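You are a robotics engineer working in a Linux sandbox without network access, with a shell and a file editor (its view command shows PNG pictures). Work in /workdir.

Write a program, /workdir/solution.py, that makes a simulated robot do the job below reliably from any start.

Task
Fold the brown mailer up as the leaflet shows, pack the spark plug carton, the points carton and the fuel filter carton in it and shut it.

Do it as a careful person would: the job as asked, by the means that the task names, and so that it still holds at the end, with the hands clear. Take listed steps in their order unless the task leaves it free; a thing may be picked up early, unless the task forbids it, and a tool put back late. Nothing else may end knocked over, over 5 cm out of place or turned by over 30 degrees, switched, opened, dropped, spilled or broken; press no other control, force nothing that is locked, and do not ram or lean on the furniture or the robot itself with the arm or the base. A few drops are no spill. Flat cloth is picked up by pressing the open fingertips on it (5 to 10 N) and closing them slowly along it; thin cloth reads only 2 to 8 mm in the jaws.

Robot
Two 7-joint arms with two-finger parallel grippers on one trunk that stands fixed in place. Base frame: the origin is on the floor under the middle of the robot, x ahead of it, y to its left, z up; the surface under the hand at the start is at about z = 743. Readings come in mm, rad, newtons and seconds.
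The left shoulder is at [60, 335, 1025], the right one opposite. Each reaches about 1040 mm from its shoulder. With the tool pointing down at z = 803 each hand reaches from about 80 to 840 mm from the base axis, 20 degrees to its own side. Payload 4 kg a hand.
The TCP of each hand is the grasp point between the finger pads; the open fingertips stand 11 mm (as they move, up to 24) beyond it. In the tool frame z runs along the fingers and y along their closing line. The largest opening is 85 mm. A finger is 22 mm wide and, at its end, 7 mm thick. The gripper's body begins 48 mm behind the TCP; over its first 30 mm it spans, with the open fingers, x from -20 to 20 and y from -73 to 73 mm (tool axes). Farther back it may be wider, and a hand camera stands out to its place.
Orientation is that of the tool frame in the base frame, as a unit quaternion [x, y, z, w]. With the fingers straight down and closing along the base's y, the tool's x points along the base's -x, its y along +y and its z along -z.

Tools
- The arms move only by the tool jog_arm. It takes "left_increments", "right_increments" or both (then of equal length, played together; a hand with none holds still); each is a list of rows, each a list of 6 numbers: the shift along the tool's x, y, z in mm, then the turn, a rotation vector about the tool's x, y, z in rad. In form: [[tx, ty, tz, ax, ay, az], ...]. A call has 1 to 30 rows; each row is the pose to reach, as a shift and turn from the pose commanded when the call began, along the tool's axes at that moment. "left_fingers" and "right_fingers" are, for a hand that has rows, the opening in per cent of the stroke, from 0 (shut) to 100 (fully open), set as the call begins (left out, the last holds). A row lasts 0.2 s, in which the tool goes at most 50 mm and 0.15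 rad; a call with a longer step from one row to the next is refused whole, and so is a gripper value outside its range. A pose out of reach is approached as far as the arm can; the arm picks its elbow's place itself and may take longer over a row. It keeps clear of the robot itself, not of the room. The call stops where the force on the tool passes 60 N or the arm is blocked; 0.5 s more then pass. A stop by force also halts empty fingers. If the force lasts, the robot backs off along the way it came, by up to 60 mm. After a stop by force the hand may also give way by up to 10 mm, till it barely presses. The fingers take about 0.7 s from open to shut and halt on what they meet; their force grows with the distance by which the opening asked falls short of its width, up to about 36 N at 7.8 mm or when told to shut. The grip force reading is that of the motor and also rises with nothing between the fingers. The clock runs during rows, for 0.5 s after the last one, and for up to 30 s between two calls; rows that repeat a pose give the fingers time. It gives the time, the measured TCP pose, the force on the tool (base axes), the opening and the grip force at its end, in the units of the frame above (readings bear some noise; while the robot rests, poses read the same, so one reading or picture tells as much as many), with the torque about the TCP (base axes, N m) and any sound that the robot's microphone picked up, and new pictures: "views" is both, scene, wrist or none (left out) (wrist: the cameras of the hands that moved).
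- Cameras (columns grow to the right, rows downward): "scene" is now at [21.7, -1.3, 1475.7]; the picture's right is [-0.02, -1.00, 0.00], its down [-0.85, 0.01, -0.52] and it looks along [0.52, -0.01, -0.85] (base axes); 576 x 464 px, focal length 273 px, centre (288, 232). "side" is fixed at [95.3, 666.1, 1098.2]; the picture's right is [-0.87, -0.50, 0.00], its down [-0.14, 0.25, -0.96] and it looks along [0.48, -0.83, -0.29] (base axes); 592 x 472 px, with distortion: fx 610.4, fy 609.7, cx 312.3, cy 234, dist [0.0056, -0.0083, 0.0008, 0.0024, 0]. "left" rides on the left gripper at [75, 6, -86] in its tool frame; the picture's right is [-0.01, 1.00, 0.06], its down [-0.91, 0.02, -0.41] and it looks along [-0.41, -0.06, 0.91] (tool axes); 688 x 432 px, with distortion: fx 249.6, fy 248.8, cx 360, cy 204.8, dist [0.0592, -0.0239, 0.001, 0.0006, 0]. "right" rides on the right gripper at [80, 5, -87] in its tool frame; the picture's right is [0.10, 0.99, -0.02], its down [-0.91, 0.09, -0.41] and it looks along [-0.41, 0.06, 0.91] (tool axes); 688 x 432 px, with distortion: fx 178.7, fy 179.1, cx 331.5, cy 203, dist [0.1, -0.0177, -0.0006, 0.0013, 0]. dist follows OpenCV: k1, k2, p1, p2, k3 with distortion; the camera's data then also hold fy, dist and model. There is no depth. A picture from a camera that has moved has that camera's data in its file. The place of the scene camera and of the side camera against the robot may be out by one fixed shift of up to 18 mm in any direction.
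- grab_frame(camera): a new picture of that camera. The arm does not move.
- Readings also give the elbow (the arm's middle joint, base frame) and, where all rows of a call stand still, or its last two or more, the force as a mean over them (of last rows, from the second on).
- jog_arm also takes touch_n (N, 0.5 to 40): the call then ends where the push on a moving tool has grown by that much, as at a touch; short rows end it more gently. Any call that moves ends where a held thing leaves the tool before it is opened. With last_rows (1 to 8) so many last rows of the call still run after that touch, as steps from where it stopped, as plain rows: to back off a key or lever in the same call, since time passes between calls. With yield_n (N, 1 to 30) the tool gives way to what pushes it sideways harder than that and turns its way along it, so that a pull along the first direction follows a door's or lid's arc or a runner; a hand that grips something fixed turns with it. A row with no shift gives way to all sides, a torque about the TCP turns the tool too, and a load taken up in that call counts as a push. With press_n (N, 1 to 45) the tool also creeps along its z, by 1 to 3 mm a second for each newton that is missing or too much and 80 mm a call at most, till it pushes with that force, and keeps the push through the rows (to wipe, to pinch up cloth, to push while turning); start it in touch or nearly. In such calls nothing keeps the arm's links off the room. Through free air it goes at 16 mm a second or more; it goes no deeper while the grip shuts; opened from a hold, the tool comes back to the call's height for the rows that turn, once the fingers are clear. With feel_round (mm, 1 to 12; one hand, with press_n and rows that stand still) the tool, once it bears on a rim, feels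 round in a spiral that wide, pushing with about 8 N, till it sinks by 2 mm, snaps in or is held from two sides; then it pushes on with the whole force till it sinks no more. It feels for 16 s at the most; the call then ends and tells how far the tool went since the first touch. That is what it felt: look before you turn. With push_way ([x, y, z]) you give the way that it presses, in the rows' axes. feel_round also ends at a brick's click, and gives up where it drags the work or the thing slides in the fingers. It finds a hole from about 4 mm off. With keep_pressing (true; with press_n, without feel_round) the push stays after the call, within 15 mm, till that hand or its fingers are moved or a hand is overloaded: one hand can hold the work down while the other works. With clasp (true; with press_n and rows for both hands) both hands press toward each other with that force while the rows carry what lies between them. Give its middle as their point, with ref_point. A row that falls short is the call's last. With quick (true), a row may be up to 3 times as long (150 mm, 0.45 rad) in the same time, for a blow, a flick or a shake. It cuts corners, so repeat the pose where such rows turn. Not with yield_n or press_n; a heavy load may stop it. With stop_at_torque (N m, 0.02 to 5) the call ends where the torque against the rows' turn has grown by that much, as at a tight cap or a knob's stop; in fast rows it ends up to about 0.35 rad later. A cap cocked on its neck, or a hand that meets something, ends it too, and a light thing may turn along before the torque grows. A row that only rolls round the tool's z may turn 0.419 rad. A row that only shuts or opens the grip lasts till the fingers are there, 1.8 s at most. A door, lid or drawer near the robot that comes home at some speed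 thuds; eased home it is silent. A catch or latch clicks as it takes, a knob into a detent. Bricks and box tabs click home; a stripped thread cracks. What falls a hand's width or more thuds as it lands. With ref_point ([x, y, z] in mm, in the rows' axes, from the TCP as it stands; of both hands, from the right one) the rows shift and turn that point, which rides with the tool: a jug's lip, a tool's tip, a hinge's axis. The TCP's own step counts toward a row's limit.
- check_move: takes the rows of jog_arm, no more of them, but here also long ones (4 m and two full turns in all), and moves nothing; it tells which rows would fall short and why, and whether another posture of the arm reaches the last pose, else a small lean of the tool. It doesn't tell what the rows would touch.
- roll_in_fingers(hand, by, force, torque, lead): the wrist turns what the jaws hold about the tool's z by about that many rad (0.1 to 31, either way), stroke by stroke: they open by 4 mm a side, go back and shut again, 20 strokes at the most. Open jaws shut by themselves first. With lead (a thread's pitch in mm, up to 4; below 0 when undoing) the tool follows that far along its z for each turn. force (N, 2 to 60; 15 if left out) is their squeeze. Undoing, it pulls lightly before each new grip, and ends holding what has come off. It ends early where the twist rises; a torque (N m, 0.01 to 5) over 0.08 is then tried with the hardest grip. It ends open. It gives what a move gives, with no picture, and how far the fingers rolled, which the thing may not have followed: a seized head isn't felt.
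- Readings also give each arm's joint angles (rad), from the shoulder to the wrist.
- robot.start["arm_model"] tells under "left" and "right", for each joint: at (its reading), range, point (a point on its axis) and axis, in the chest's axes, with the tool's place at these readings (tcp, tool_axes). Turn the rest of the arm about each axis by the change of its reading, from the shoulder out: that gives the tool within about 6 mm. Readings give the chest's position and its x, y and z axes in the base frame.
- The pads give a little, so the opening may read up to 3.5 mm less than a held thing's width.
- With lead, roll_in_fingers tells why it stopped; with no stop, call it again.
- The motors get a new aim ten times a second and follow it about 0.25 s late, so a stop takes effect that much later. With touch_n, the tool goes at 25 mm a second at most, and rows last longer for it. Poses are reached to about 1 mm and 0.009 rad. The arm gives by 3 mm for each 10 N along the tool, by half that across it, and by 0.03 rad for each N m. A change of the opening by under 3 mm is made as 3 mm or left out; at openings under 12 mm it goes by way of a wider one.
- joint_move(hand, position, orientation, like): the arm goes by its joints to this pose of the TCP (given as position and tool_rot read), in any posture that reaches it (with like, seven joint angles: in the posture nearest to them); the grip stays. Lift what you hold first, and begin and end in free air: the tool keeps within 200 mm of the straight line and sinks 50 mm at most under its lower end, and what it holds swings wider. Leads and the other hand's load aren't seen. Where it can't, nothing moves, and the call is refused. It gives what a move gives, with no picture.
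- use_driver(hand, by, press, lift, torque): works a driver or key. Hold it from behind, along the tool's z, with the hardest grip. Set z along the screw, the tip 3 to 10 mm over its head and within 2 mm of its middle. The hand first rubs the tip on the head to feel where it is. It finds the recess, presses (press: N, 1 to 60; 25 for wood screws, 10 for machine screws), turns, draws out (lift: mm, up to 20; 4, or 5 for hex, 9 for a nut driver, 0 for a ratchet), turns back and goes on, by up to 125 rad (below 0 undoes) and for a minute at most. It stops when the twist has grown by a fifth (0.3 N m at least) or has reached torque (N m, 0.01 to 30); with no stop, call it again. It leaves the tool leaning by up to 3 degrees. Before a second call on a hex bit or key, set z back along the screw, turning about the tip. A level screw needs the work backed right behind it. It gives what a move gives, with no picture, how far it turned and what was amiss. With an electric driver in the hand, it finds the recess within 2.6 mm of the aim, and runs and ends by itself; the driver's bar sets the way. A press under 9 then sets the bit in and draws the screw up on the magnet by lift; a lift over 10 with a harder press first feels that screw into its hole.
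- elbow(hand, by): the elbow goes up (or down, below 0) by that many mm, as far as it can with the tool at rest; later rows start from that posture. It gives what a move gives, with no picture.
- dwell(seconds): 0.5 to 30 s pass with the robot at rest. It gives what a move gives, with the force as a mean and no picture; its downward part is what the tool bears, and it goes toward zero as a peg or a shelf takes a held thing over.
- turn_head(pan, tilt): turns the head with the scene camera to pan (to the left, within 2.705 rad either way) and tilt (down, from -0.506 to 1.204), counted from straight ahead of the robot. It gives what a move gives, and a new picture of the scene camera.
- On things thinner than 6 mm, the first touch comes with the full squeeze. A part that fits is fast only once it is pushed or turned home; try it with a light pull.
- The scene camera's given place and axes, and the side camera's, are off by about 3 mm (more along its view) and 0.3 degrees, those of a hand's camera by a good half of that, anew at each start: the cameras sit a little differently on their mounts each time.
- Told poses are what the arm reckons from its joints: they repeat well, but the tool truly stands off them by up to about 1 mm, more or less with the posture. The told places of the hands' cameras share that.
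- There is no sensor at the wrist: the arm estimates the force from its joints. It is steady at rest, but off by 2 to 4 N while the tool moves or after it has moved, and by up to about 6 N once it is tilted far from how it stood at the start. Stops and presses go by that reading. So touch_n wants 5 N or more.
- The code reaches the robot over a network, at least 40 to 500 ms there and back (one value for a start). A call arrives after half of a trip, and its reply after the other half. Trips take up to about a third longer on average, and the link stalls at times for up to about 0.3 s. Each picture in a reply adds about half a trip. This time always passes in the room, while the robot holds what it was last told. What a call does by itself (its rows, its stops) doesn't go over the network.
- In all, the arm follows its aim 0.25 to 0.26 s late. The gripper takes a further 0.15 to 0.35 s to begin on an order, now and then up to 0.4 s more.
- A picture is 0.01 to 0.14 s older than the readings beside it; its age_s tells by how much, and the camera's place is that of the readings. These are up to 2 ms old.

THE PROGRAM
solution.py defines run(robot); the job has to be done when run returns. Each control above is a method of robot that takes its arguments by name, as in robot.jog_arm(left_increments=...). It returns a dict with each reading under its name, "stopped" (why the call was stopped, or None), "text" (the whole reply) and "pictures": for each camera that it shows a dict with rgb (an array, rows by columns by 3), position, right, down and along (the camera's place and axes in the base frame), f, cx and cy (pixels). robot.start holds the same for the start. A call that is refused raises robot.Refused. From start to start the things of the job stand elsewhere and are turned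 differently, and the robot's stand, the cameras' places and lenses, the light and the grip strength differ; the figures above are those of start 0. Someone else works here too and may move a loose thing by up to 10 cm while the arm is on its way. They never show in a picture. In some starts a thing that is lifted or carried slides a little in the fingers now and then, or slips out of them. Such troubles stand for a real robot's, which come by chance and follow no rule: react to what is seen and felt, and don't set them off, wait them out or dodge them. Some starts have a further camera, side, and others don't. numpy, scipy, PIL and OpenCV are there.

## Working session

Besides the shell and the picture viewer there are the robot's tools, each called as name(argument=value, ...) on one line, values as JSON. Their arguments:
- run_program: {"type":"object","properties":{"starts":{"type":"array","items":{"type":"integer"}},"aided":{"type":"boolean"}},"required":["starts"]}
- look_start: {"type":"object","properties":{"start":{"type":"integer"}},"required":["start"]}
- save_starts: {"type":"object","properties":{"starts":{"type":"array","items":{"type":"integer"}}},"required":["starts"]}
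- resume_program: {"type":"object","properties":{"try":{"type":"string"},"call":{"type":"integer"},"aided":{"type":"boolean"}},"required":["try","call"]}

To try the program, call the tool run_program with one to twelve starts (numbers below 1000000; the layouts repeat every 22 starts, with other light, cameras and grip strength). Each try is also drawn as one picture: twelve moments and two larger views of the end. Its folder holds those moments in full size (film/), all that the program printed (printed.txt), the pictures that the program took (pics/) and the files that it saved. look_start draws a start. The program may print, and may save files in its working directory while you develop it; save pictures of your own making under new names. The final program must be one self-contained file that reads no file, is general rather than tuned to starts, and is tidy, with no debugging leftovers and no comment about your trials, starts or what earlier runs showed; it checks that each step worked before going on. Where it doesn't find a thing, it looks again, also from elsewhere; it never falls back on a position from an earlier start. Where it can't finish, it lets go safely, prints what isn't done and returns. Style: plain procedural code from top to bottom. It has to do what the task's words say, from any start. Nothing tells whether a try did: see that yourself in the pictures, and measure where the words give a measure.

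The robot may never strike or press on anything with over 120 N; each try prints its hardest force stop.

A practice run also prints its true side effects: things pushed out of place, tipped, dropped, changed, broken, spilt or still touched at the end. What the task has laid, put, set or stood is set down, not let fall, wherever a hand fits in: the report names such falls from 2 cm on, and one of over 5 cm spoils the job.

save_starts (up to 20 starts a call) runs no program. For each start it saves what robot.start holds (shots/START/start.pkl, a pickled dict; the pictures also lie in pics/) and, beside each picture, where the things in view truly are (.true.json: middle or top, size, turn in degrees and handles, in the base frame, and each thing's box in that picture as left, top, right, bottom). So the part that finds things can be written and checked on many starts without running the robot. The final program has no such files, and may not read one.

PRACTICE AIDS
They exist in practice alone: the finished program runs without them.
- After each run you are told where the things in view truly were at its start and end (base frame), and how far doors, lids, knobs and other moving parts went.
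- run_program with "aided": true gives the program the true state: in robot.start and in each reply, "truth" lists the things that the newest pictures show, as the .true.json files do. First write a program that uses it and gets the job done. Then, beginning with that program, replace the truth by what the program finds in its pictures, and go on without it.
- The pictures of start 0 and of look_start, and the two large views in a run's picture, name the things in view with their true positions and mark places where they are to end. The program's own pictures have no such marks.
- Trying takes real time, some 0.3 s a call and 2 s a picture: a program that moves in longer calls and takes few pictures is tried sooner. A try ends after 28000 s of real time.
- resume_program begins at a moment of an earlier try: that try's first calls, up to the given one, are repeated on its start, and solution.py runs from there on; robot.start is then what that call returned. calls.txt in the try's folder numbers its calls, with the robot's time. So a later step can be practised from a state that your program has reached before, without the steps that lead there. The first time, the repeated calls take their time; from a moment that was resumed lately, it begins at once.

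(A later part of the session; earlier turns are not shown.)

```bash
cd /workdir && cat p/4_fold.py
```

```text
# ---------------------------------------------------------------- folding the tray

def hold_down(side, x, y, lean_x, lean_y, spin, force):
    """Pin the mailer's floor to the table with the shut fingers."""
    axes = tip(x, y, 0, lean_x, lean_y, spin)[2, :2]
    contact = tip(x, y, CARD + np.abs(axes) @ (11, 7), lean_x, lean_y, spin)
    move(side, shifted(contact, z=95), shifted(contact, z=12), gap=0)
    take_up_error(side)
    move(side, shifted(contact, z=-0.3 * force[2]), step=6)
    state["holding"][side] = force
    press(side, force)


def let_go(side):
    del state["holding"][side]
    move(side, measured(side), shifted(measured(side), z=10), step=6)
    move(side, shifted(state["aim"][side], z=90))


def farther_side():
    """That hand has more room between its shoulder and the mailer."""
    return -1 if state["work place"][1] > 0 else 1


def watch_folds(expected):
    state["mailer"].update(expected)
    watch_mailer(*expected)


def lift_by_edge(side, finger_at):
    """Raise a flat wall half way by pushing on its edge. finger_at takes the distance from the crease and a height.

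    The first stroke lifts by friction and leaves the wall ajar, so that the second gets under its edge.
    """
    def on_arc(angle, radius):
        return finger_at(*radius * np.array(cos_sin(angle)))

    move(side, finger_at(68, 20))
    take_up_error(side)
    for radius in (44, 40, 36):
        move(side, finger_at(68, -2.5), step=6)
        move(side, finger_at(58, -2.5), finger_at(radius, -5), step=5)
        move(side, *[on_arc(angle, radius) for angle in (0, 10, 20, 30, 42)], step=7)
        lifted = np.linalg.norm(felt_force(side)) > 8
        move(side, on_arc(20, 50), on_arc(15, 68), step=10)
        if lifted:
            break
    move(side, finger_at(68, 0), finger_at(46, -1), *[on_arc(angle, 46) for angle in (10, 20, 30, 40, 50)], step=7)


def fold_front_wall():
    """Lift the wall by its edge and press it right over, so that it springs back upright."""
    side = -farther_side()

    def edge_at(y, z):
        return tip(22 * side, y - 11, z)

    def on_wall(angle):
        y, z = np.interp(angle, [60, 90, 130], [47, 49, 55]) * np.array(cos_sin(angle))
        return edge_at(-FLOOR_Y - y, 0.3 + z)

    hold_down(-side, 0, 35, -30 * side, 0, -90 * side, (0, 10, 42))
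    move(side, tip(80 * side, -133, 90))
    lift_by_edge(side, lambda distance, z: edge_at(-FLOOR_Y - distance, z))
    move(side, *[on_wall(angle) for angle in range(60, 151, 10)], step=8)
    move(side, edge_at(-7, 6), step=4)
    wait(3)
    move(side, edge_at(-5, 40), edge_at(-25, 70), tip(90 * side, -36, 100), step=15)
    let_go(-side)


def front_wall_stands():
    watch_folds({"front": 90, ("front ear", 1): -40, ("front ear", -1): -40})
    return state["mailer"]["front"] > 80


def fold_back_wall():
    """Raise wall and lid from under the overhanging flap, then press the wall right over."""
    side = farther_side()

    def edge_at(y, z, lean=0):
        return tip(45 * side, y, z, 12 * side, lean, 180, edge=(-11, 0))

    def on_wall(angle, radius):
        c, s = cos_sin(angle)
        return edge_at(FLOOR_Y + radius * c, 0.3 + radius * s, 32)

    lift = (219, -55), (217, -25), (212, 5), (203, 40), (188, 75), (165, 110), (135, 143), (100, 170), (55, 190), (10, 197)
    take_posture(side, tip(170 * side, 170, 130, spin=-160 * side), ELBOW_UP)
    hold_down(-side, -35 * side, -25, -12 * side, -10, 0, (0, -3, 32))
    move(side, edge_at(286, 25))
    take_up_error(side)
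    move(side, edge_at(286, -55), step=20)
    move(side, *[edge_at(FLOOR_Y + y, z) for y, z in lift], step=14)
    move(side, on_wall(90, 185), on_wall(86, 120), on_wall(84, 52), step=15)
    move(side, on_wall(100, 52), on_wall(115, 52), on_wall(128, 52), step=8)
    move(side, edge_at(17, 35, 32), edge_at(11, 26, 32), step=5)
    press(side, (0, 4, 42), rounds=5, longest=10)
    for _ in range(4):
        wait(2)
        flat = measured_tip(side)[2] < 19.5
        press(side, (0, 4, 42), rounds=1, longest=8)
        if flat:
            break
    wait(4)
    move(side, tip(*measured_tip(side), 12 * side, 32, 180), on_wall(125, 55), on_wall(90, 55),
         tip(45 * side, 115, 30, 0, 32, 180), tip(175 * side, 105, 30, 0, 22, -175 * side),
         tip(250 * side, 60, 45, spin=-165 * side), step=15)
    move(side, tip(250 * side, -20, 180, spin=-120 * side))
    take_posture(side, survey_pose(side), ELBOW_IN)
    let_go(-side)


def back_wall_stands():
    watch_folds({"back": 90, "lid": -38, ("back ear", 1): -40, ("back ear", -1): -40})
    return state["mailer"]["back"] > 75


def sweep_ear(side, end):
    """Sweep an ear round by its lower edge, far past square. end is -1 in front and +1 behind."""
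    tip_corners = np.array([(x, y, z) for x in (-11, 11) for y, z in ((-7, 0), (7, 0), (-13, -7), (13, -7))], float)

    def beside(x, y, z):
        return tip(side * x, end * y, z, 45 * side, 0, 90 * side)

    def on_ear(angle):
        c, s = cos_sin(angle)
        along, push = np.array([side * c, -end * s, 0]), np.array([-side * s, -end * c, 0])
        attitude = (side * np.interp(angle, [0, 90, 150], [45, 28, 5]), -end * np.interp(angle, [30, 120, 160], [0, 5, 16]),
                    side * np.interp(angle, [0, 70], [90, 0]))
        corners = tip_corners @ tip(0, 0, 0, *attitude, frame=np.eye(4))[:3, :3].T
        x, y, _ = ((side * EAR_X, end * FLOOR_Y, 0) + np.interp(angle, [110, 150], [30, 36]) * along
                   - (CARD / 2 + (corners @ push).max()) * push)
        return tip(x, y, 5 - corners[:, 2].min(), *attitude)

    move(side, beside(200, 60, 70), beside(175, 118, 40), beside(150, 118, 14), beside(116, 118, 14))
    move(side, beside(118, 100, 14), *[on_ear(angle) for angle in range(0, 166, 15)], step=10)
    wait(2)
    move(side, *[on_ear(angle) for angle in (150, 130, 110, 90, 65)], beside(150, 25, 20), beside(185, 0, 45), step=12)


def fold_ears(side):
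    hold_down(-side, -30 * side, 0, -30 * side, 0, -90 * side, (0, 0, 35))
    for end in (1, -1):
        sweep_ear(side, end)
    let_go(-side)


def ears_are_in(side):
    ears = [("back ear", side), ("front ear", side)]
    state["mailer"].update({ear: 90 for ear in ears})
    views = watch_mailer()
    return all(ear_angle(views, ear) > 60 for ear in ears)


def crease_side_wall(side):
    """Bend the inner wall up, then tip the whole wall over and iron the creases of its top."""
    def edge_at(x, z, lean=0):
        return tip(side * x, 0, z, side * lean, 0, 90 * side, edge=(-11, 0))

    def on_inner(angle):
        c, s = cos_sin(angle)
        return edge_at(161 + 47 * c, 47 * s)

    def on_outer(angle, lean):
        c, s = cos_sin(angle)
        return edge_at(FLOOR_X + 77 * c, 1.5 + 77 * s, lean)

    if state["mailer"].get(("outer", side), 0) < 20:
        lift_by_edge(side, lambda distance, z: edge_at(161 + distance, z))
        move(side, *[on_inner(angle) for angle in (60, 70, 80, 90)], step=8)
    move(side, edge_at(200, 50), edge_at(228, 35, 20), edge_at(228, 18, 42))
    move(side, edge_at(174, 17, 42), on_outer(25, 40), on_outer(40, 35), on_outer(55, 28), on_outer(70, 20),
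         on_outer(85, 10), edge_at(88, 77), edge_at(80, 76), step=10)
    move(side, *[edge_at(x, z) for x, z in ((79, 68), (78, 60), (77, 50), (77, 39))], step=3)
    move(side, edge_at(77, 62), edge_at(80, 75), edge_at(110, 90), edge_at(160, 95), step=15)


def lock_side_wall(side):
    """Raise the creased wall in the open hand, pinch it round the ears and press the tabs home."""
    def on_outer(angle, lean):
        c, s = cos_sin(angle)
        return tip(side * (FLOOR_X + 50 * c + 2 * s), 0, 1.5 + 50 * s - 2 * c, side * lean, gap=46, edge=(0, -23 * side))

    def astride(z, gap=0):
        return tip(side * min(100.5 - gap / 2, 94.8), 0, z, gap=gap)

    state["clicks"] = 0
    move(side, shifted(on_outer(50, 42), x=75 * side, z=35), shifted(on_outer(50, 42), x=60 * side, z=2), gap=46)
    move(side, on_outer(50, 42), on_outer(65, 38), on_outer(80, 27), on_outer(89, 17), astride(44, 46), step=8)
    move(side, astride(41, 28), step=4, gap=28)
    move(side, astride(20, 20), step=6, gap=20)
    for _ in range(3):
        set_gap(side, 14)
        move(side, astride(24, 14), step=6)
        move(side, *[astride(24)] * 3, gap=0)
        squeeze(side, astride(24), 10.5)
        move(side, astride(-2), step=3)
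        move(side, astride(measured_tip(side)[2]), step=5)
        if state["clicks"] >= 2:
            break
    set_gap(side, 22)
    move(side, astride(75, 22))


def fold_side_wall(side):
    hold_down(-side, -22 * side, 0, -30 * side, 0, -90 * side, (-9 * side, 0, 40))
    crease_side_wall(side)
    lock_side_wall(side)
    if state["clicks"]:
        move(side, *[tip(93 * side, 0, 68)] * 3, gap=0)
        move(side, tip(93 * side, 0, 46), step=4)
        move(side, tip(93 * side, 0, 75), step=8)
    let_go(-side)


def side_wall_is_locked(side):
    wall = [(fold, side) for fold in ("outer", "top", "inner")]
    watch_folds(dict.fromkeys(wall, 90))
    if state["mailer"]["outer", side] < 80:
        return False
    state["mailer"].update(dict.fromkeys(wall, 90))
    return True


# ---------------------------------------------------------------- folding the lid's flaps

def lid_opening():
    """0 when shut, 90 when upright."""
    return 180 - state["mailer"]["back"] - state["mailer"]["lid"]


def fold_wing(side):
    """Roll the wing forward in the fingers, then pinch it flat on the lid so that it stays square."""
    lid = mailer_frame() @ pose((0, FLOOR_Y, WALL + CARD / 2), rotation("x", -12))

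    def on_wing(angle, radius=36, behind=0):
        c, s = cos_sin(angle)
        return tip(side * (LID_X + radius * c), behind - radius * s, 66, spin=side * (90 - angle), frame=lid)

    def astride(roll, gap, x=-8, behind=2, lean=0):
        corner = tip(side * (LID_X + x), behind, 74, spin=-side * roll, frame=lid) @ pose((0, 0, tip_length(0)))
        return corner @ pose((0, 0, 0), rotation("y", lean)) @ pose((-11, -side * gap / 2, -tip_length(gap)))

    behind = 80 * np.tan(np.radians(lid_opening() - 102))
    hold_down(-side, -35 * side, -15, -12 * side, -10, 0, (0, 0, 25))
    if state["mailer"].get(("wing", side), 0) < 30:
        move(side, on_wing(0, 85, behind), gap=65)
        take_up_error(side)
        move(side, on_wing(0, 36, behind), on_wing(0), step=15)
        squeeze(side, on_wing(0), 5)
        move(side, *[on_wing(angle) for angle in (15, 30, 45, 60, 75, 92, 92, 75, 55)])
        set_gap(side, 30)
        move(side, on_wing(55, 80), on_wing(40, 100))
    move(side, astride(20, 52, 55, 20), astride(20, 52, 45, behind + 35), astride(20, 52, -8, behind + 35), gap=52)
    move(side, astride(20, 52), step=10)
    for roll, gap, x, lean in ((45, 46, -10, 8), (65, 40, -16, 20), (90, 34, -30, 30), (90, 28, -38, 30)):
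        move(side, astride(roll, gap, x, 2, lean), step=8, gap=gap)
    squeeze(side, astride(90, 8, -38, 2, 30), 11)
    wait(2)
    move(side, *[astride(90, 28, -38, 2, 30)] * 3, gap=28)
    move(side, astride(90, 28, -24, 2, 30), astride(65, 28, -8, 2, 20), astride(45, 28, 0, 4, 8),
         astride(40, 28, 30, 30), step=12)
    let_go(-side)
    move(-side, tip(-150 * side, -30, 130))


def wing_is_square(side):
    watch_folds({("wing", side): 97})
    return state["mailer"]["wing", side] > 86


def lid_point(opening, tuck=0, distance=0, off=0):
    """Y and Z of a point that far down the tuck flap from its crease, off its outer face."""
    (c, s), (c2, s2) = cos_sin(opening), cos_sin(opening - tuck)
    return np.array([FLOOR_Y - LID_LENGTH * c - distance * c2 + off * s2,
                     WALL + CARD / 2 + LID_LENGTH * s + distance * s2 + off * c2])


def fold_tuck():
    """Take the flap by its end and bend it in while leading the lid back."""
    side = farther_side()

    def on_tuck(opening, tuck, distance=16):
        return tip(25 * side, *lid_point(opening, tuck, distance), 12 * side, opening - tuck - 90, 90 * side)

    start = min(lid_opening() - 3, 130), state["mailer"].get("tuck", 0)
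    hold_down(-side, -35 * side, -15, -12 * side, -10, 0, (0, 0, 25))
    move(side, tip(170 * side, 110, 230, 5 * side, 10), on_tuck(*start, 80), gap=FULL_GAP)
    take_up_error(side)
    move(side, on_tuck(*start), step=15)
    squeeze(side, on_tuck(*start), 5)
    move(side, *[on_tuck(*angles) for angles in np.linspace(start, (175, 115), 9)], step=15)
    wait(2)
    move(side, *[on_tuck(*angles) for angles in np.linspace((175, 115), (130, 65), 6)], step=15)
    set_gap(side, 30)
    move(side, on_tuck(130, 65, 75), step=15)
    move(side, tip(190 * side, 50, 230, 8 * side, 0, 70 * side))
    let_go(-side)
    move(-side, tip(-150 * side, -30, 130))


def tuck_is_bent():
    state["mailer"]["lid"] = -40
    watch_folds({"tuck": 64})
    return state["mailer"]["tuck"] > 45


# ---------------------------------------------------------------- packing and shutting

# X and Y in the mailer, the hand's lean that keeps its knuckles off the wall, and if held by its ends.
PACKING = {"spark plug": (-55, 3, 12, False), "fuel filter": (16, -21, 0, True), "points": (16, 26, 0, True)}


def pack_carton(name):
    x, y, lean, by_ends = PACKING[name]
    place = state["cartons"][name]
    if np.linalg.norm(from_shoulder(nearer_side(place), place)) > UPRIGHT_REACH + 15:
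        park_carton(name)
    side, grip = pick_carton(name, by_ends)
    gap = reading(side, "finger_gap")
    beside = tip(side * 200, -20, 110, gap=gap)
    move(side, shifted(grip, z=100), step=25)
    move_hands({side: [beside], -side: [watch_pose(-side)]}, step=30)
    if holds_carton(side) and fit_mailer(look("left", "right")):
        target = tip(x, y, CARD + GRIP_HEIGHT + gap / 2 * cos_sin(lean)[1], lean, gap=gap)
        above = shifted(target, y=-20 - y, z=90)
        move(side, above, shifted(target, z=80), step=25)
        take_up_error(side)
        if holds_carton(side):
            move(side, shifted(target, z=-1), step=4, touch=6)
            if (measured(side) - target)[2, 3] < 12:
                set_gap(side, gap + 9)
        move(side, target @ pose((0, 0, -80)), above, beside, step=20)
    if holds_carton(side):
        move(side, shifted(grip, z=100), shifted(grip, z=20), step=25)
        set_down(side, grip)
        move(side, shifted(grip, z=120))


def carton_is_packed(name):
    carton = measure_carton(watch_mailer()[:2], name)
    if carton is None:
        return False
    state["cartons"][name] = np.array([carton["x"], carton["y"]])
    return np.all(np.abs(local(mailer_frame(), [carton["x"], carton["y"], 0])[:2]) < (80, 45))


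def shut_lid():
    """Swing the lid down, steer the tuck flap in between the open fingers and press the lid home."""
    side = farther_side()

    def behind_lid(opening):
        return tip(15 * side, *lid_point(opening) + (13, -20), 8 * side, 10, 90 * side)

    def on_lid(opening, distance, gap, lean):
        y, z = lid_point(opening, 0, -distance, CARD / 2)
        return tip(15 * side, y, z, 8 * side, lean, 90 * side, gap, edge=(0, -side * gap / 2))

    def astride(opening, tuck):
        y, z = lid_point(opening, tuck, 29, CARD / 2) - lid_point(opening, 0, -40, CARD / 2)
        return on_lid(opening, 40, np.hypot(y, z), np.degrees(np.arctan2(z, -y))), np.hypot(y, z)

    on_wall = tip(-93.5 * side, -10, 63, -20 * side, 0, -90 * side, edge=(-11, 0))
    move(-side, shifted(on_wall, x=-40 * side, z=60), shifted(on_wall, z=10))
    take_up_error(-side)
    move(-side, shifted(on_wall, z=-9), step=5)
    state["holding"][-side] = (0, 0, 32)
    press(-side, state["holding"][-side])
    start = behind_lid(lid_opening() + 25)
    move(side, tip(190 * side, 150, 200, 8 * side, 10, 60 * side), shifted(start, x=130 * side, z=20), start)
    take_up_error(side)
    move(side, *[behind_lid(opening) for opening in np.linspace(lid_opening() + 10, 90, 5)],
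         *[shifted(on_lid(opening, distance, 0, 10), y=7) for opening, distance in ((75, 26), (60, 32), (45, 38), (33, 40))],
         step=12)
    for gap in (20, 40, 58):
        move(side, on_lid(33, 40, gap, 15), step=4, gap=gap)
    for tuck in (70, 95, 116):
        target, gap = astride(33, tuck)
        move(side, target, step=4, gap=gap)
    move(side, astride(28, 116)[0], astride(21, 114)[0], step=5)
    move(side, on_lid(21, 40, 54, -10), step=4, gap=54)
    move(side, on_lid(12, 40, 54, 0), on_lid(5, 40, 54, 5), step=5)
    move(side, on_lid(5, 40, 20, 8), step=4, gap=20)
    move(side, on_lid(5, 30, 0, 5), step=4, gap=0)
    move(side, on_lid(2, 12, 0, 0), on_lid(-5, 12, 0, 0), step=4)
    wait(2)
    state["lid down"] = measured_tip(side)[2] < WALL + CARD
    move(side, on_lid(20, 12, 0, 0), step=5)
    let_go(-side)


def lid_is_shut():
    """The views tell only to some degrees whether it has sprung open again."""
    watch_folds({"lid": 91, "tuck": 90})
    return state["lid down"] and lid_opening() < 9 and state["mailer"]["tuck"] > 72


# ---------------------------------------------------------------- the job

def make_room():
    views = look_round()
    state["work place"] = choose_work_place()
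    clear_work_place(views)
    place_blank()
    true_up_cameras()


def blank_is_ready():
    if not state["camera shift"]:
        return False
    watch_mailer()
    return np.linalg.norm(mailer_frame()[:2, 3] - state["work place"]) < 20


# What to do, the step that does it, the check that it has worked, and what both are given.
JOB = [("lay the blank ready", make_room, blank_is_ready),
       ("fold the front wall", fold_front_wall, front_wall_stands),
       ("fold the back wall", fold_back_wall, back_wall_stands),
       *[(f"fold the {HAND[side]} ears", fold_ears, ears_are_in, side) for side in (-1, 1)],
       *[(f"fold the {HAND[side]} side wall", fold_side_wall, side_wall_is_locked, side) for side in HAND],
       *[(f"fold the {HAND[side]} wing", fold_wing, wing_is_square, side) for side in HAND],
       ("fold the tuck flap", fold_tuck, tuck_is_bent),
       *[(f"pack the {name} carton", pack_carton, carton_is_packed, name) for name in CARTON_SIZE],
       ("shut the lid", shut_lid, lid_is_shut)]


def begin(robot):
    state.clear()
    state.update({"robot": robot, "readings": robot.start, "clicks": 0, "height felt": False, "lid down": False,
                  "mailer": {"x": 530.0, "y": 0.0, "z": 743.0, "yaw": 90.0}})
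    state.update({name: {} for name in ("aim", "holding", "cartons", "table colour", "camera shift")})
    take_up_error(*HAND)


def withdraw():
    """Set down or let go of what the hands hold, and draw them back."""
    state["holding"].clear()
    for side in sorted(HAND, key=lambda side: reading(side, "force")[2]):
        take_up_error(side)
        try:
            if holds_carton(side):
                move(side, shifted(measured(side), z=-measured_tip(side)[2]), step=5, touch=6)
            if reading(side, "finger_gap") > 1:
                set_gap(side, reading(side, "finger_gap") + 12)
            height = max(130 - measured_tip(side)[2], 40)
            move(side, state["aim"][side] @ pose((0, 0, -height)), step=12)
        except (RuntimeError, state["robot"].Refused) as trouble:
            print(f"The {HAND[side]} hand could not draw back: {trouble}")


def attempt(what, step, check, *arguments):
    """Repeat a step till its check says that it has worked."""
    troubles = (RuntimeError, state["robot"].Refused)
    try:
        for _ in range(4):
            try:
                step(*arguments)
            except troubles as trouble:
                print(f"Broke off trying to {what}: {trouble}")
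                withdraw()
                rest_arms()
            if check(*arguments):
                return True
            print(f"Did not manage to {what}.")
    except troubles as trouble:
        print(f"Can't go on: {trouble}")
        withdraw()
    return False


def run(robot):
    begin(robot)
    for number, entry in enumerate(JOB):
        if not attempt(*entry):
            print("Not done: " + ", ".join(what for what, *_ in JOB[number:]) + ".")
            return
    print("The mailer is folded, packed and shut.")
```

```bash
cd /workdir && cat w/ed.py && cat w/d.py && cat w/dev.py && cat w/s.sh && cat w/g.sh && ls
```

```text
import re
def sub(f,a,b,n=1):
    f=f if '/' in f else __import__('glob').glob(f'/workdir/p/{f}*')[0]
    s=open(f).read(); assert s.count(a)==1 or (n==0 and a in s),(f,s.count(a),a); open(f,'w').write(s.replace(a,b))
def fn(name,new):
    """replace the top-level function of that name (in whichever part it is)"""
    for f in __import__('glob').glob('/workdir/p/*.py'):
        s=open(f).read(); m=re.search(r'^def '+name+r'\(.*?(?=\n\n\n|\n?\Z)',s,re.S|re.M)
        if m:
            t=new.strip('\n'); s=s[:m.start()]+t+s[m.end():] if t else s[:m.start()]+s[m.end()+3:]
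            open(f,'w').write(s); return
    raise KeyError(name)
# d.py [last] [run step] : dev build
import sys,glob,base64,pickle
a=sys.argv[1:]; last=int(a[0]) if a else 99; res=None
if len(a)>1:
    d=f"/workdir/runs/{int(a[1]):03d}_start{a[2]}"; b=open(f'{d}/step{a[3]}.pkl','rb').read(); res=base64.b64encode(b).decode(); print(d.split('/')[-1],'call',pickle.loads(b)[1])
s=''.join(open(f).read() for f in sorted(glob.glob('/workdir/p/*.py')))
open('/workdir/solution.py','w').write(s+open('/workdir/w/dev.py').read()+f'RESUME={res!r}\nLAST={last}\n')


# ======== dev hooks
import pickle, base64, sys, traceback, time
LOG = open('log.txt', 'w'); SUM = open('sum.txt', 'w'); D = {'n': 0, 'T': {}, 'seen': {}, 'ext': []}
def log(*a): print(*a, file=LOG, flush=True)
def say(*a): log('##', *a); print(*a, file=SUM, flush=True)
_print = print
def log(*a): _print(*a, file=LOG, flush=True)
def say(*a): log('##', *a); _print(*a, file=SUM, flush=True)
def print(*a): say('   !', D['n'], D['fit'], *[str(x)[:170] for x in a]); snap('side', 'scene')
def fmt(v): return ','.join(str(int(round(x))) for x in v)
def short(n):
    for a, b in {'left ': 'L', 'right ': 'R', 'brown mailer ': '', ' wall': '', 'wall ': '', 'front ear': 'fe', 'back ear': 'be', 'lid wing': 'wing', ' flap': ''}.items(): n = n.replace(a, b)
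    return n
def key(k): return k if isinstance(k, str) else 'RL'[k[1] < 0] + {'front ear': 'fe', 'back ear': 'be'}.get(k[0], k[0])
def changes(r):
    out = []
    for t in r.get('truth', []):
        n = short(t['name']); D['T'][n] = t
        if 'now' in t:
            if abs(t['now'] - D['seen'].get(n, 0)) > 1.5: D['seen'][n] = t['now']; out.append(f"{n}={t['now']:.0f}")
        elif 'centre' in t:
            v = np.r_[t['centre'], t['yaw'], t['tilt']]
            if np.abs(v - D['seen'].get(n, 0)).max() > 1.5: D['seen'][n] = v; out.append(f"{n[:1] if n[0] != 'b' else ''}[{fmt(v)}]")
    return ' '.join(out)
class Proxy:
    def __init__(s, r): s.r = r; s.start = r.start; s.Refused = r.Refused; changes(r.start)
    def __getattr__(s, name):
        def call(**k):
            r = getattr(s.r, name)(**k); D['n'] += 1; keep = state['readings']
            f = sys._getframe(1)
            while f.f_code.co_name in ('move', 'move_hands', 'set_gap', 'wait', '<listcomp>', 'look'): f = f.f_back
            o = f"{D['n']} {f.f_code.co_name[:9]}:{f.f_lineno}"
            if name != 'grab_frame':
                state['readings'] = r
                for sd, h in HAND.items():
                    if h + '_increments' in k or name != 'jog_arm':
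                        o += f" {h[0]}({fmt(measured_tip(sd))}) F({fmt(felt_force(sd))})" + (f" g{r[h+'_finger_gap']:.0f}/{r[h+'_grasp_force']:.0f}" if r[h + '_finger_gap'] > 1 else '')
                        q = np.array(r[h + '_joint angles']); rg = np.array(RANGE); m = np.minimum(q - rg[:, 0], rg[:, 1] - q)
                        o += ''.join(f' J{i+1}={q[i]:.2f}' for i in range(7) if m[i] < 0.15) + (f" EL{r[h+'_elbow'][1]:.0f}" if abs(r[h + '_elbow'][1]) > 370 else '')
                        D['ext'].append((sd, r[h + '_elbow'][1], m))
                state['readings'] = keep
                o += ' ' + ' | '.join(l for l in r['text'].split('\n') if not l.startswith(('t:', 'left_', 'right_', 'chest', 'head', 'left joints', 'right joints', 'stops so far', 'hardest press'))).replace('the force on the tool changed by as much as was asked; the commanded pose now lies on the row\'s line, as far along as the tool got', 'TOUCH').replace('the held thing left the tool; the commanded pose is now the measured one', 'LEFT')[:200]
                if 'leant' in r['text'] or (r['stopped'] and 'TOUCH' not in o and 'LEFT' not in o): say('   !!', o[:200])
            c = changes(r)
            if name != 'grab_frame' or c: log(o, c)
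            return r
        return call
RANGE = [[-3.054, 3.054], [-2.199, 2.199], [-3.054, 3.054], [0.035, 2.531], [-3.054, 3.054], [-2.042, 2.042], [-3.054, 3.054]]
_fit = fit_mailer
def fit_mailer(views, folds=(), *a, **k):
    before = dict(state['mailer']); ok = _fit(views, folds, *a, **k); m = state['mailer']; t = D['T'].get('brown mailer')
    FITS.append((D['n'], before, folds, dict(m), {n: dict(v) for n, v in D['T'].items()}, [v['dev'] for v in views]))
    pickle.dump(FITS, open('fits.pkl', 'wb'))
    o = ('' if ok else 'NOFIT ') + f"m{D['mis']:.2f} "; folds = [f for f in ('front', 'back', 'lid') if f in m and f not in folds] + list(folds)
    if t: o += f"err({m['x']-t['centre'][0]:.1f},{m['y']-t['centre'][1]:.1f},{m['z']-t['foot_top_z'][0]:.1f},{wrap(m['yaw']-t['yaw']):.1f}) " + ' '.join(f"{key(f)}={m[f]:.0f}/{D['T'].get(key(f), {}).get('now', 999):.0f}" for f in folds)
    else: o += f"at({m['x']:.1f},{m['y']:.1f},{m['z']:.1f},{m['yaw']:.1f}) " + ' '.join(f"{key(f)}={m[f]:.0f}" for f in folds)
    log('   fit', o); D['fit'] = o
    return ok
FITS = []
_mis = misfit
def misfit(*a): D['mis'] = _mis(*a); return D['mis']
_mv = make_view
def make_view(camera, picture):
    v = _mv(camera, picture)
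    v['dev'] = (camera, list(picture['position']), int(picture['rgb'].astype(int).sum()), {'readings': {k: x for k, x in state['readings'].items() if k.startswith(('left_', 'right_'))}, 'table colour': dict(state['table colour']), 'camera shift': dict(state['camera shift']), **{k: state[k] for k in ('table', 'half width') if k in state}})
    return v
_sp = seen_place
def seen_place(views):
    p = _sp(views); t = D['T'].get('brown mailer')
    if t: log('   seen', np.round(p - [*t['centre'][:2], t['foot_top_z'][0]], 1))
    return p
_mc = measure_carton
def measure_carton(views, name, *a, **k):
    FITS.append((D['n'], dict(state['mailer']), name, dict(state['mailer']), {n: dict(v) for n, v in D['T'].items()}, [v['dev'] for v in views]))
    c = _mc(views, name, *a, **k); t = D['T'].get(name + ' carton')
    if c and t: log('   carton', name, f"err({c['x']-t['centre'][0]:.1f},{c['y']-t['centre'][1]:.1f},{(c['yaw']-t['yaw']+90)%180-90:.1f}) size {c['length']:.1f},{c['width']:.1f} / {t['size']}")
    else: log('   carton', name, c and {k: round(float(v), 1) for k, v in c.items()})
    return c
def snap(*cams):
    for c in cams:
        try: state['robot'].grab_frame(camera=c)
        except Exception: pass
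def run(robot):
    begin(Proxy(robot)); first = 0
    if RESUME:
        first, D['n'], saved = pickle.loads(base64.b64decode(RESUME)); state.update(saved)
    for number, (what, step, *arguments) in  list(enumerate(JOB))[first:LAST]:
        pickle.dump((number, D['n'], {k: v for k, v in state.items() if k not in ('robot', 'readings')}), open(f'step{number}.pkl', 'wb'))
        n0 = D['n']; D['ext'] = []; D['fit'] = ''; bad = ''; log('-----', number, what)
        try:
            if not attempt(what, step, *arguments): raise RuntimeError('gave up')
        except Exception as e:
            bad = 'FAILED ' + (str(e)[:150] if isinstance(e, (RuntimeError, robot.Refused)) else traceback.format_exc()[-600:]); snap('side', 'scene')
        o = ''
        for sd in HAND:
            E = [e for e in D['ext'] if e[0] == sd]
            if E:
                m = np.min([e[2] for e in E], 0); el = max(sd * e[1] for e in E)
                o += (f" {HAND[sd][0]}EL{el:.0f}" if el > 370 else '') + ''.join(f" {HAND[sd][0]}J{i+1}:{v:.2f}" for i, v in enumerate(m) if v < 0.12)
        say(f"{number}@{n0}", what.replace('fold the ', '')[:16] + o, D['fit'], bad)
        if bad: break
    snap('side', 'scene', 'left', 'right'); T = D['T']; b = T.get('brown mailer')
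    if b:
        F = pose(b['centre'], rotation('z', b['yaw']))
        say('end', ' '.join(f"{n}={t['now']:.0f}" for n, t in T.items() if 'now' in t and abs(t['now'] - 90) > 6), *[n[0] + fmt(local(F, t['centre'])) for n, t in T.items() if 'carton' in n])
# s.sh n [-a] : summaries of the last n runs (only troubles, big errors and the end unless -a)
for d in $(ls -d /workdir/runs/* | tail -${1:-1}); do echo "== $(basename $d)"; if [ -n "$2" ]; then cat $d/sum.txt; else grep -E '!|FAILED|NOFIT|^end|m0.(0[7-9]|1)|^13@|J[1-7]:|[(,]-?([2-9]|[0-9][0-9])\.[0-9][,)]' $d/sum.txt | cut -c1-210; fi; done
# g.sh run start step : log of that step
awk "/^-----/{p=(\$2==$3)} p" /workdir/runs/$(printf %03d $1)_start$2/log.txt
log.txt
p
pics
runs
shots
solution.py
start0
sum.txt
w
```

```bash
cd /workdir && cat w/cart.py && cat w/off.py | head -80
```

```text
exec(open('/workdir/w/off.py').read().split("if __name__")[0])
def ccase(d,i):
    n,before,name,after,T,devs=pickle.load(open(d+'/fits.pkl','rb'))[i]
    return case(d,i)[0],name,T[name+' carton']
def cshow(V,name,c):
    rows=[]
    for v in V:
        e=carton_evidence(v,name); a=v['bgr'].copy(); b=np.dstack([e*0,np.clip(-e,0,1)*160,np.clip(e,0,1)*220]).astype(np.uint8)
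        s=silhouette(v,carton_solids(c)); k,_=cv2.findContours(s,cv2.RETR_LIST,cv2.CHAIN_APPROX_NONE); cv2.drawContours(b,k,-1,(255,255,255),1)
        y,x=np.argwhere(s).mean(0).astype(int); y=np.clip(y,100,332); x=np.clip(x,120,568)
        rows.append(np.vstack([a[y-100:y+100,x-120:x+120],b[y-100:y+100,x-120:x+120]]))
    return np.hstack(rows)
def index(d,n): return [i for i,f in enumerate(pickle.load(open(d+'/fits.pkl','rb'))) if f[0]==n and isinstance(f[2],str)][0]
if __name__=='__main__': exec(sys.argv[1])
import pickle,sys,time,glob,json
exec(''.join(open(f).read() for f in sorted(glob.glob('/workdir/p/*.py'))))
def key(k): return k if isinstance(k, str) else 'RL'[k[1] < 0] + {'front ear': 'fe', 'back ear': 'be'}.get(k[0], k[0])
def load(f):
    p=json.load(open(f[:-4]+'.json')); p['rgb']=cv2.imread(f)[:,:,::-1]; return p
def case(d,i):
    n,before,folds,after,T,devs=pickle.load(open(d+'/fits.pkl','rb'))[i]
    state.update({'mailer':dict(before),'height felt':True}); V=[]; F=[]
    for cam,pos,total,st in devs:
        f=[f for f in glob.glob(f'{d}/pics/*_{cam}.png') if np.abs(np.array(json.load(open(f[:-4]+'.json'))['position'])-pos).max()<0.2 and cv2.imread(f).astype(int).sum()==total][0]
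        state.update(st); V.append(make_view(cam,load(f))); F.append(f)
    for v,f in zip(V,F):
        p=load(f); v['bgr']=cv2.undistort(cv2.imread(f),np.array([[p['f'],0,p['cx']],[0,p['fy'],p['cy']],[0,0,1]]),np.array(p['dist']))
    t=T['brown mailer']; true={'x':t['centre'][0],'y':t['centre'][1],'z':after['z'],'yaw':t['yaw'],**{k:T[key(k)]['now'] if key(k) in T else after.get(k,0) for k in PANELS if k!='floor'}}
    return V,folds,after,true
def show(V,m,ev=None):
    rows=[]
    for v in V:
        e=card_evidence(v); a=v['bgr'].copy(); b=np.dstack([e*0,np.clip(-e,0,1)*160,np.clip(e,0,1)*220]).astype(np.uint8)
        c,_=cv2.findContours(silhouette(v,mailer_solids(m)),cv2.RETR_LIST,cv2.CHAIN_APPROX_NONE); cv2.drawContours(b,c,-1,(255,255,255),1)
        rows.append(np.vstack([a,b]))
    return np.hstack(rows)
if __name__=='__main__': exec(sys.argv[1])
```

```bash
cd /workdir && sh w/g.sh 64 19 5 | cut -c1-200 | tail -42; echo; sh w/g.sh 64 20 5 | cut -c1-200 | tail -28
```

```text
----- 5 fold the left side wall
199 hold_down:881 r(-21,1,22) F(2,0,0)  
200 hold_down:883 r(-21,0,8) F(-1,4,19)  
201 press:203 r(-20,-1,8) F(-10,7,36)  [570,66,734,91,0]
202 press:203 r(-20,-1,8) F(-8,1,36)  
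203 press:203 r(-20,-1,8) F(-10,1,39)  
204 lift_by_e:912 l(239,1,21) F(0,-2,0)  
205 lift_by_e:915 l(240,0,0) F(1,1,7)  
206 lift_by_e:916 l(232,-1,0) F(20,2,10)  
207 lift_by_e:917 l(222,-1,34) F(21,1,10)  Rinner=24 Rtop=11
208 lift_by_e:919 l(238,0,18) F(-1,0,-1)  Rinner=8 Rtop=1
209 lift_by_e:922 l(203,0,35) F(4,-1,1)  Rinner=47 Rtop=14
210 crease_si:1045 l(172,0,47) F(3,-2,0)  Rinner=77 Router=7
211 crease_si:1046 l(236,0,10) F(-3,0,0)  Rinner=36 Rtop=1 Router=0
212 crease_si:1047 l(92,0,76) F(4,-2,1)  Rinner=57 Rtop=9 Router=91
213 crease_si:1049 l(85,-1,60) F(1,8,38)  Rtop=86 Rinner=48 Router=88 Rfe=91
214 crease_si:1050 l(171,0,95) F(0,-2,-1)  Rinner=39 Rtop=44 Router=48
215 lock_side:1063 l(173,0,54) F(-3,-1,1) g46/0  
216 lock_side:1064 l(78,-1,43) F(3,-1,3) g47/2  Rinner=51 Rtop=64 Router=90
217 lock_side:1065 l(87,0,42) F(3,-1,3) g28/2  Rtop=72 Rinner=63
218 lock_side:1066 l(92,-2,26) F(4,-1,10) g20/6  Rtop=86 Rinner=77 back=84
219 lock_side:1068 l(93,-2,25) F(6,1,10) g19/24  Rtop=84 Rinner=81
220 lock_side:1069 l(93,-2,26) F(1,-3,3) g18/21  Rinner=83
221 lock_side:1070 l(97,-2,27) F(4,-4,5) g9/30  Rtop=70 Rinner=110
222 squeeze:190 l(97,-2,27) F(4,-4,5) g9/29  
223 lock_side:1072 l(97,-2,23) F(8,8,44) g10/31 heard: click, click Rtop=83 Rinner=98 back=86
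224 lock_side:1073 l(97,-3,22) F(3,-7,-2) g10/29  
225 lock_side:1076 l(98,-3,22) F(1,-2,-1) g22/0  Rfe=90
226 lock_side:1077 l(90,0,75) F(0,-2,-2) g22/0  back=88
227 fold_side:1085 l(93,0,68) F(0,-2,0)  
228 fold_side:1086 l(92,0,60) F(1,6,25)  Rtop=94 Rinner=86
229 fold_side:1087 l(93,0,75) F(1,-1,-1)  
230 let_go:890 r(-19,-2,17) F(3,2,-2)  
231 let_go:891 r(-19,-2,107) F(2,0,-1)  
232 close_vie:552 l(238,3,230) F(1,-1,-1) r(-263,15,229) F(4,0,0)  
233 go:483 l(238,3,229) F(1,-1,-1) r(-263,14,229) F(4,0,0)  
234 go:483 l(238,3,229) F(1,-1,-1) r(-262,14,230) F(2,-2,0)  
235 close_vie:556 l(190,140,271) F(1,-1,-1) r(-190,140,270) F(2,0,2)  
238 close_vie:556 l(179,11,159) F(1,-1,-1) r(-180,11,161) F(3,0,1)  
   fit m0.03 err(0.5,-2.0,-0.4,0.2) front=88/88 back=88/88 lid=-38/-38 Router=90/90 Rtop=46/93 Rinner=90/86
## 5@198 left side wall m0.03 err(0.5,-2.0,-0.4,0.2) front=88/88 back=88/88 lid=-38/-38 Router=90/90 Rtop=46/93 Rinner=90/86 

251 lock_side:1063 l(174,1,53) F(0,-2,1) g46/0  
252 lock_side:1064 l(78,1,41) F(1,-1,1) g47/0  Rinner=53 Rtop=65 Router=89
253 lock_side:1065 l(87,1,40) F(1,-1,2) g28/1  Rtop=75 Rinner=63 Rbe=91
254 lock_side:1066 l(90,0,26) F(3,0,1) g18/19 stopped in row 3 (left hand): LEFT Rtop=81 Rinner=85
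255 press:203 r(-21,-2,8) F(-12,13,39)  Rinner=82 Rbe=90 Rfe=90
256 press:203 r(-21,-2,8) F(-6,-2,33)  
257 press:203 r(-21,-2,8) F(-9,2,40)  
258 lock_side:1066 l(91,0,24) F(3,0,7) g20/3  Rtop=83
259 lock_side:1068 l(91,0,24) F(4,0,7) g18/14  Rtop=80 Rinner=87
260 lock_side:1069 l(92,0,24) F(0,-4,0) g17/11  Rtop=78 Rinner=91
261 lock_side:1070 l(96,0,25) F(1,-2,0) g9/22  Rtop=70 Rinner=110
262 squeeze:190 l(96,0,25) F(1,-2,0) g9/22  
263 lock_side:1072 l(96,-2,17) F(8,6,35) g9/23 heard: click, click Rinner=98 Rtop=82 back=86
264 lock_side:1073 l(96,-2,16) F(3,-4,1) g9/22  
265 lock_side:1076 l(96,-1,17) F(2,-1,0) g22/0  front=88
266 lock_side:1077 l(90,0,75) F(3,-1,0) g22/0  back=88
267 fold_side:1085 l(94,1,68) F(0,-2,0)  
268 fold_side:1086 l(92,0,60) F(1,7,28)  Rtop=94 Rinner=86
269 fold_side:1087 l(93,0,75) F(1,0,0)  
270 let_go:890 r(-21,-3,15) F(0,1,0)  
271 let_go:891 r(-21,-3,106) F(1,2,0)  
272 close_vie:552 l(235,-41,231) F(1,1,0) r(-264,-16,229) F(1,2,-1)  
273 go:483 l(235,-41,230) F(0,0,1) r(-264,-16,228) F(2,2,-1)  
274 go:483 l(235,-41,230) F(0,0,1) r(-264,-15,229) F(1,2,-2)  
275 close_vie:556 l(190,141,269) F(2,0,0) EL380 r(-190,140,270) F(-1,0,0)  
278 close_vie:556 l(182,10,159) F(2,1,1) r(-179,11,161) F(1,1,-3)  
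   fit m0.03 err(-1.5,-0.5,0.7,0.0) front=88/88 back=88/88 lid=-37/-38 Router=90/90 Rtop=46/93 Rinner=90/86
## 5@234 left side wall lEL380 m0.03 err(-1.5,-0.5,0.7,0.0) front=88/88 back=88/88 lid=-37/-38 Router=90/90 Rtop=46/93 Rinner=90/86 
```

```bash
cd /workdir && sh w/g.sh 64 19 6 | cut -c1-200 | tail -48; grep -n "def holds_carton" -A2 p/3_find.py
```

```text
249 lift_by_e:919 r(-238,-1,15) F(0,0,0)  Linner=7 Ltop=1
250 lift_by_e:922 r(-204,-1,34) F(-2,0,0)  Linner=44 Ltop=14
251 crease_si:1045 r(-173,-1,46) F(0,0,0)  Linner=73 Louter=6
252 crease_si:1046 r(-236,0,9) F(5,-1,1)  Linner=34 Ltop=1 Louter=0
253 crease_si:1047 r(-91,0,75) F(0,1,1)  Linner=56 Ltop=9 front=88 Louter=90
254 crease_si:1049 r(-84,-1,59) F(-1,12,36)  Ltop=98 Linner=36 Louter=88 Lfe=89
255 crease_si:1050 r(-171,0,93) F(2,2,0)  Ltop=52 Louter=48
256 lock_side:1063 r(-174,-1,53) F(4,-1,0) g46/0  
257 lock_side:1064 r(-78,-1,39) F(1,-1,2) g46/0  Linner=48 Ltop=72 Louter=88
258 lock_side:1065 r(-87,0,38) F(1,1,2) g26/1  Ltop=84 Linner=59
259 lock_side:1066 r(-90,-2,31) F(1,7,23) g19/12  Ltop=96 Linner=64
260 lock_side:1068 r(-90,-2,30) F(0,6,22) g19/23  Ltop=95 Linner=67
261 lock_side:1069 r(-90,-2,30) F(5,3,14) g19/23  
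262 lock_side:1070 r(-90,-2,30) F(5,3,13) g18/43  Ltop=91 Linner=72
263 squeeze:190 r(-90,-2,30) F(5,2,14) g18/44  
264 squeeze:190 r(-90,-2,30) F(5,2,14) g18/44  
265 squeeze:190 r(-91,-2,30) F(5,2,14) g18/44  Linner=74
266 squeeze:190 r(-91,-2,30) F(5,2,14) g18/44  Ltop=90
267 squeeze:190 r(-91,-2,30) F(5,2,14) g18/43  
268 lock_side:1072 r(-91,-2,30) F(-3,18,56) g18/43  Linner=76
269 lock_side:1073 r(-91,-2,30) F(6,-1,4) g17/44  Ltop=87
270 lock_side:1068 r(-91,-2,31) F(1,2,2) g16/11  Ltop=84 Linner=83
271 lock_side:1069 r(-91,-2,31) F(1,6,16) g16/11  
272 lock_side:1070 r(-92,-2,31) F(3,3,14) g16/44  Ltop=80 Linner=88
273 squeeze:190 r(-92,-2,31) F(3,3,14) g16/44  
274 squeeze:190 r(-92,-2,31) F(3,3,14) g15/44  
275 squeeze:190 r(-92,-2,31) F(3,3,14) g15/43  Linner=90
276 squeeze:190 r(-92,-3,31) F(2,3,14) g15/44  Ltop=78
277 squeeze:190 r(-92,-3,31) F(2,3,14) g15/44  
278 lock_side:1072 r(-92,-3,31) F(-5,17,56) g14/44  Ltop=74 Linner=96 Louter=90
279 lock_side:1073 r(-95,-2,31) F(1,2,6) g9/31  Linner=107
280 lock_side:1068 r(-95,-2,32) F(2,0,0) g14/0  Ltop=76 Linner=103
281 lock_side:1069 r(-94,-1,22) F(3,0,0) g14/0  
282 lock_side:1070 r(-95,-1,23) F(1,1,3) g9/44  
283 squeeze:190 r(-95,-1,23) F(1,2,3) g9/44  
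284 lock_side:1072 r(-95,-1,22) F(-7,17,44) g9/44  
285 lock_side:1073 r(-95,-1,22) F(1,2,5) g9/44  Ltop=78
286 lock_side:1076 r(-95,-1,22) F(2,-1,1) g22/0  Linner=100
287 lock_side:1077 r(-90,-1,73) F(2,-1,-1) g22/0  
288 let_go:890 l(21,0,18) F(-3,-1,-1)  
289 let_go:891 l(20,0,108) F(-3,-1,0)  
290 close_vie:552 l(235,6,231) F(1,-2,0) r(-263,16,227) F(2,0,1)  
291 go:483 l(237,5,230) F(1,-1,1) r(-263,16,227) F(0,0,1)  
292 go:483 l(236,5,230) F(1,-1,1) r(-263,16,229) F(3,-1,1)  
293 close_vie:556 l(190,140,271) F(2,-2,-1) r(-190,140,270) F(0,-1,1)  
296 close_vie:556 l(180,11,160) F(1,-2,0) r(-179,11,160) F(2,-2,1)  
   fit m0.03 err(0.5,-1.0,-0.4,0.2) front=88/88 back=88/88 lid=-38/-38 Louter=90/90 Ltop=36/79 Linner=90/100
## 6@240 right side wall m0.03 err(0.5,-1.0,-0.4,0.2) front=88/88 back=88/88 lid=-38/-38 Louter=90/90 Ltop=36/79 Linner=90/100 
228:def holds_carton(side):
229-    return reading(side, "grasp_force") > 8 and reading(side, "finger_gap") > 15
230-
```

```bash
cd /workdir && grep -h "out of reach" runs/06[1-4]*/log.txt | cut -c1-420 | head -12; echo; grep -h -o "g[2-8][0-9]/[0-9]*" <(grep -h "pick_cart" runs/06[1-4]*/log.txt) | cut -d/ -f2 | sort -n | uniq -c | tr '\n' ';'; echo; for d in runs/06[2-4]*; do awk '/^-----/{s=$2} s>=10 && s<=12 && /close_vie/{c=1} c && /   carton/{print; c=0}' $d/log.txt; done | cut -c1-70 | sort | awk '{$1="";print}' | cut -d/ -f1 | tr '\n' ';'
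```

```text
402 pack_cart:1186 l(24,-20,96) F(1,0,-1) g52/19 J1=3.06 left hand out of reach, approached as far as the arm can: row 8 (row 8: joint 1 at its end (1 is at the shoulder); short by 9.0 mm and 0.0 rad) p[549,51,841,90,1]
##    ! 402 m0.02 err(-0.5,0.0,-0.0,0.0) front=90/90 back=88/90 lid=-38/-40 Broke off trying to pack the points carton: a move fell short: out of reach
407 withdraw:1301 l(26,-20,119) F(0,-1,-1) g64/0 J1=3.06 left hand out of reach, approached as far as the arm can: row 11 (row 11: joint 1 at its end (1 is at the shoulder); short by 11.0 mm and 0.0 rad) 
##    ! 407 m0.02 err(-0.5,0.0,-0.0,0.0) front=90/90 back=88/90 lid=-38/-40 The left hand could not draw back: a move fell short: out of reach
42 slide_str:839 l(-73,168,77) F(0,0,2) J4=0.05 r(61,-86,70) F(1,0,0) left hand out of reach, approached as far as the arm can: row 9 (row 9: joint 4 at its end (1 is at the shoulder); short by 20.0 mm and 0.052 rad) 
##    ! 42 m0.02 err(2.5,-2.5,0.0,0.0)  Broke off trying to lay the blank ready: a move fell short: out of reach
46 withdraw:1301 l(-75,165,109) F(0,2,0) J4=0.04 left hand out of reach, approached as far as the arm can: row 4 (row 4: joint 4 at its end (1 is at the shoulder); short by 11.0 mm and 0.0 rad) 
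##    ! 46 m0.02 err(2.5,-2.5,0.0,0.0)  The left hand could not draw back: a move fell short: out of reach
94 slide_str:839 l(-73,167,77) F(-1,-1,2) J4=0.04 r(60,-84,70) F(2,0,0) left hand out of reach, approached as far as the arm can: row 9 (row 9: joint 4 at its end (1 is at the shoulder); short by 20.0 mm and 0.052 rad) 
##    ! 94 m0.02 err(2.5,-3.0,0.0,0.0)  Broke off trying to lay the blank ready: a move fell short: out of reach
98 withdraw:1301 l(-75,165,109) F(-1,0,1) J4=0.02 left hand out of reach, approached as far as the arm can: row 4 (row 4: joint 4 at its end (1 is at the shoulder); short by 11.0 mm and 0.0 rad) 
##    ! 98 m0.02 err(2.5,-3.0,0.0,0.0)  The left hand could not draw back: a move fell short: out of reach

    309 0;     14 1;     26 2;     24 3;     15 4;      9 5;     14 6;      7 7;      8 8;     15 9;     16 10;     11 11;     13 12;     12 13;     17 14;     17 15;     23 16;     24 17;     34 18;     13 19;     27 20;     20 21;     12 22;      2 23;      6 24;      2 25;      4 26;      2 30;
 fuel filter None; fuel filter err(-203.0,921.5,-58.2) size 211.6,158.4 ; fuel filter err(-203.0,922.0,-56.8) size 206.0,158.4 ; fuel filter err(-238.0,925.5,-78.0) size 203.6,149.6 ; fuel filter err(-3.0,-4.5,0.0) size 77.2,31.2 ; fuel filter err(-3.5,-4.0,0.2) size 76.8,31.2 ; fuel filter err(-3.5,-4.0,0.8) size 74.8,31.2 ; fuel filter err(-4.0,-4.5,0.5) size 75.6,32.0 ; fuel filter err(0.5,1.5,-1.0) size 74.0,39.6 ; fuel filter err(1.0,1.0,-0.2) size 67.2,36.4 ; fuel filter err(1.5,-3.0,-0.2) size 69.2,37.2 ; fuel filter err(1.5,0.5,0.2) size 75.2,40.4 ; fuel filter err(2.0,-1.0,-0.8) size 77.2,39.2 ; fuel filter err(2.0,-1.5,-0.5) size 69.2,36.0 ; fuel filter err(2.0,-3.0,1.5) size 70.0,36.8 ; fuel filter err(2.0,1.0,-0.8) size 66.8,37.6 ; fuel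 filter err(2.0,3.0,-2.0) size 63.6,36.0 ; fuel filter err(2.5,-1.0,0.8) size 74.8,39.2 ; fuel filter err(2.5,2.0,0.0) size 75.6,38.0 ; fuel filter err(3.0,-1.5,-1.5) size 79.6,39.2 ; fuel filter err(3.0,-1.5,0.0) size 70.4,42.0 ; fuel filter err(3.0,-2.0,0.2) size 70.0,36.8 ; fuel filter err(3.0,3.0,0.2) size 72.0,36.0 ; fuel filter err(3.5,-2.0,-2.0) size 69.2,36.0 ; fuel filter err(3.5,2.0,0.0) size 66.8,36.8 ; fuel filter err(4.0,-1.0,-0.5) size 73.2,37.6 ; fuel filter err(4.0,1.0,-1.0) size 74.4,45.6 ; points err(0.0,0.5,0.8) size 48.2,38.6 ; points err(0.0,1.0,87.8) size 43.0,49.4 ; points err(0.0,2.0,-1.0) size 48.6,39.0 ; points err(0.5,-4.0,-0.5) size 48.6,36.2 ; points err(0.5,0.0,-90.0) size 37.4,41.4 ; points err(1.0,-1.0,-3.0) size 50.6,38.6 ; points err(1.0,-2.0,-1.5) size 50.2,39.0 ; points err(1.0,-2.0,-89.0) size 39.4,47.4 ; points err(1.0,-3.0,-90.0) size 40.6,50.6 ; points err(1.0,0.0,89.0) size 39.4,53.8 ; points err(1.5,-1.0,0.0) size 55.8,40.2 ; points err(1.5,-2.0,-2.5) size 53.4,37.8 ; points err(1.5,0.0,0.0) size 45.8,37.8 ; points err(1.5,2.0,88.8) size 39.8,53.8 ; points err(1.5,2.5,-89.2) size 36.6,50.6 ; points err(1.5,3.0,-0.8) size 48.6,37.8 ; points err(1.5,3.0,-90.0) size 39.8,51.4 ; points err(2.0,-1.0,88.5) size 35.0,45.8 ; points err(2.0,-2.0,87.0) size 41.0,53.8 ; points err(2.0,3.0,-89.5) size 41.0,58.2 ; points err(4.0,-2.0,89.0) size 37.0,51.8 ; spark plug err(0.0,-5.0,0.0) size 84.4,24.2 ; spark plug err(0.5,-1.5,2.2) size 86.4,19.0 ; spark plug err(1.0,-2.5,2.2) size 79.2,18.2 ; spark plug err(2.0,-3.0,0.0) size 79.6,18.6 ; spark plug err(2.0,-6.5,-0.2) size 80.0,9.0 ; spark plug err(2.0,0.5,5.0) size 84.8,16.2 ; spark plug err(2.5,-1.0,3.0) size 78.4,18.6 ; spark plug err(2.5,-2.0,1.0) size 88.0,25.0 ; spark plug err(2.5,-2.0,1.8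) size 78.0,25.8 ; spark plug err(2.5,-4.0,-1.0) size 80.0,21.0 ; spark plug err(3.5,1.5,0.0) size 76.8,21.0 ; spark plug err(4.0,-0.5,0.0) size 88.0,24.6 ; spark plug err(4.0,-2.5,0.8) size 83.2,23.4 ; spark plug err(4.5,-6.0,3.5) size 83.2,7.8 ; spark plug err(5.0,-1.0,0.0) size 74.8,23.0 ; spark plug err(6.0,-4.0,-0.2) size 78.4,7.4 ; spark plug err(6.0,-8.0,0.5) size 78.8,11.0 ; spark plug err(6.5,2.0,-1.5) size 77.2,21.8 ; spark plug err(7.0,0.0,1.0) size 80.8,25.0 ; spark plug err(7.0,2.0,-1.0) size 80.0,19.4 ; spark plug err(8.0,5.5,1.0) size 79.2,20.2 ;
```

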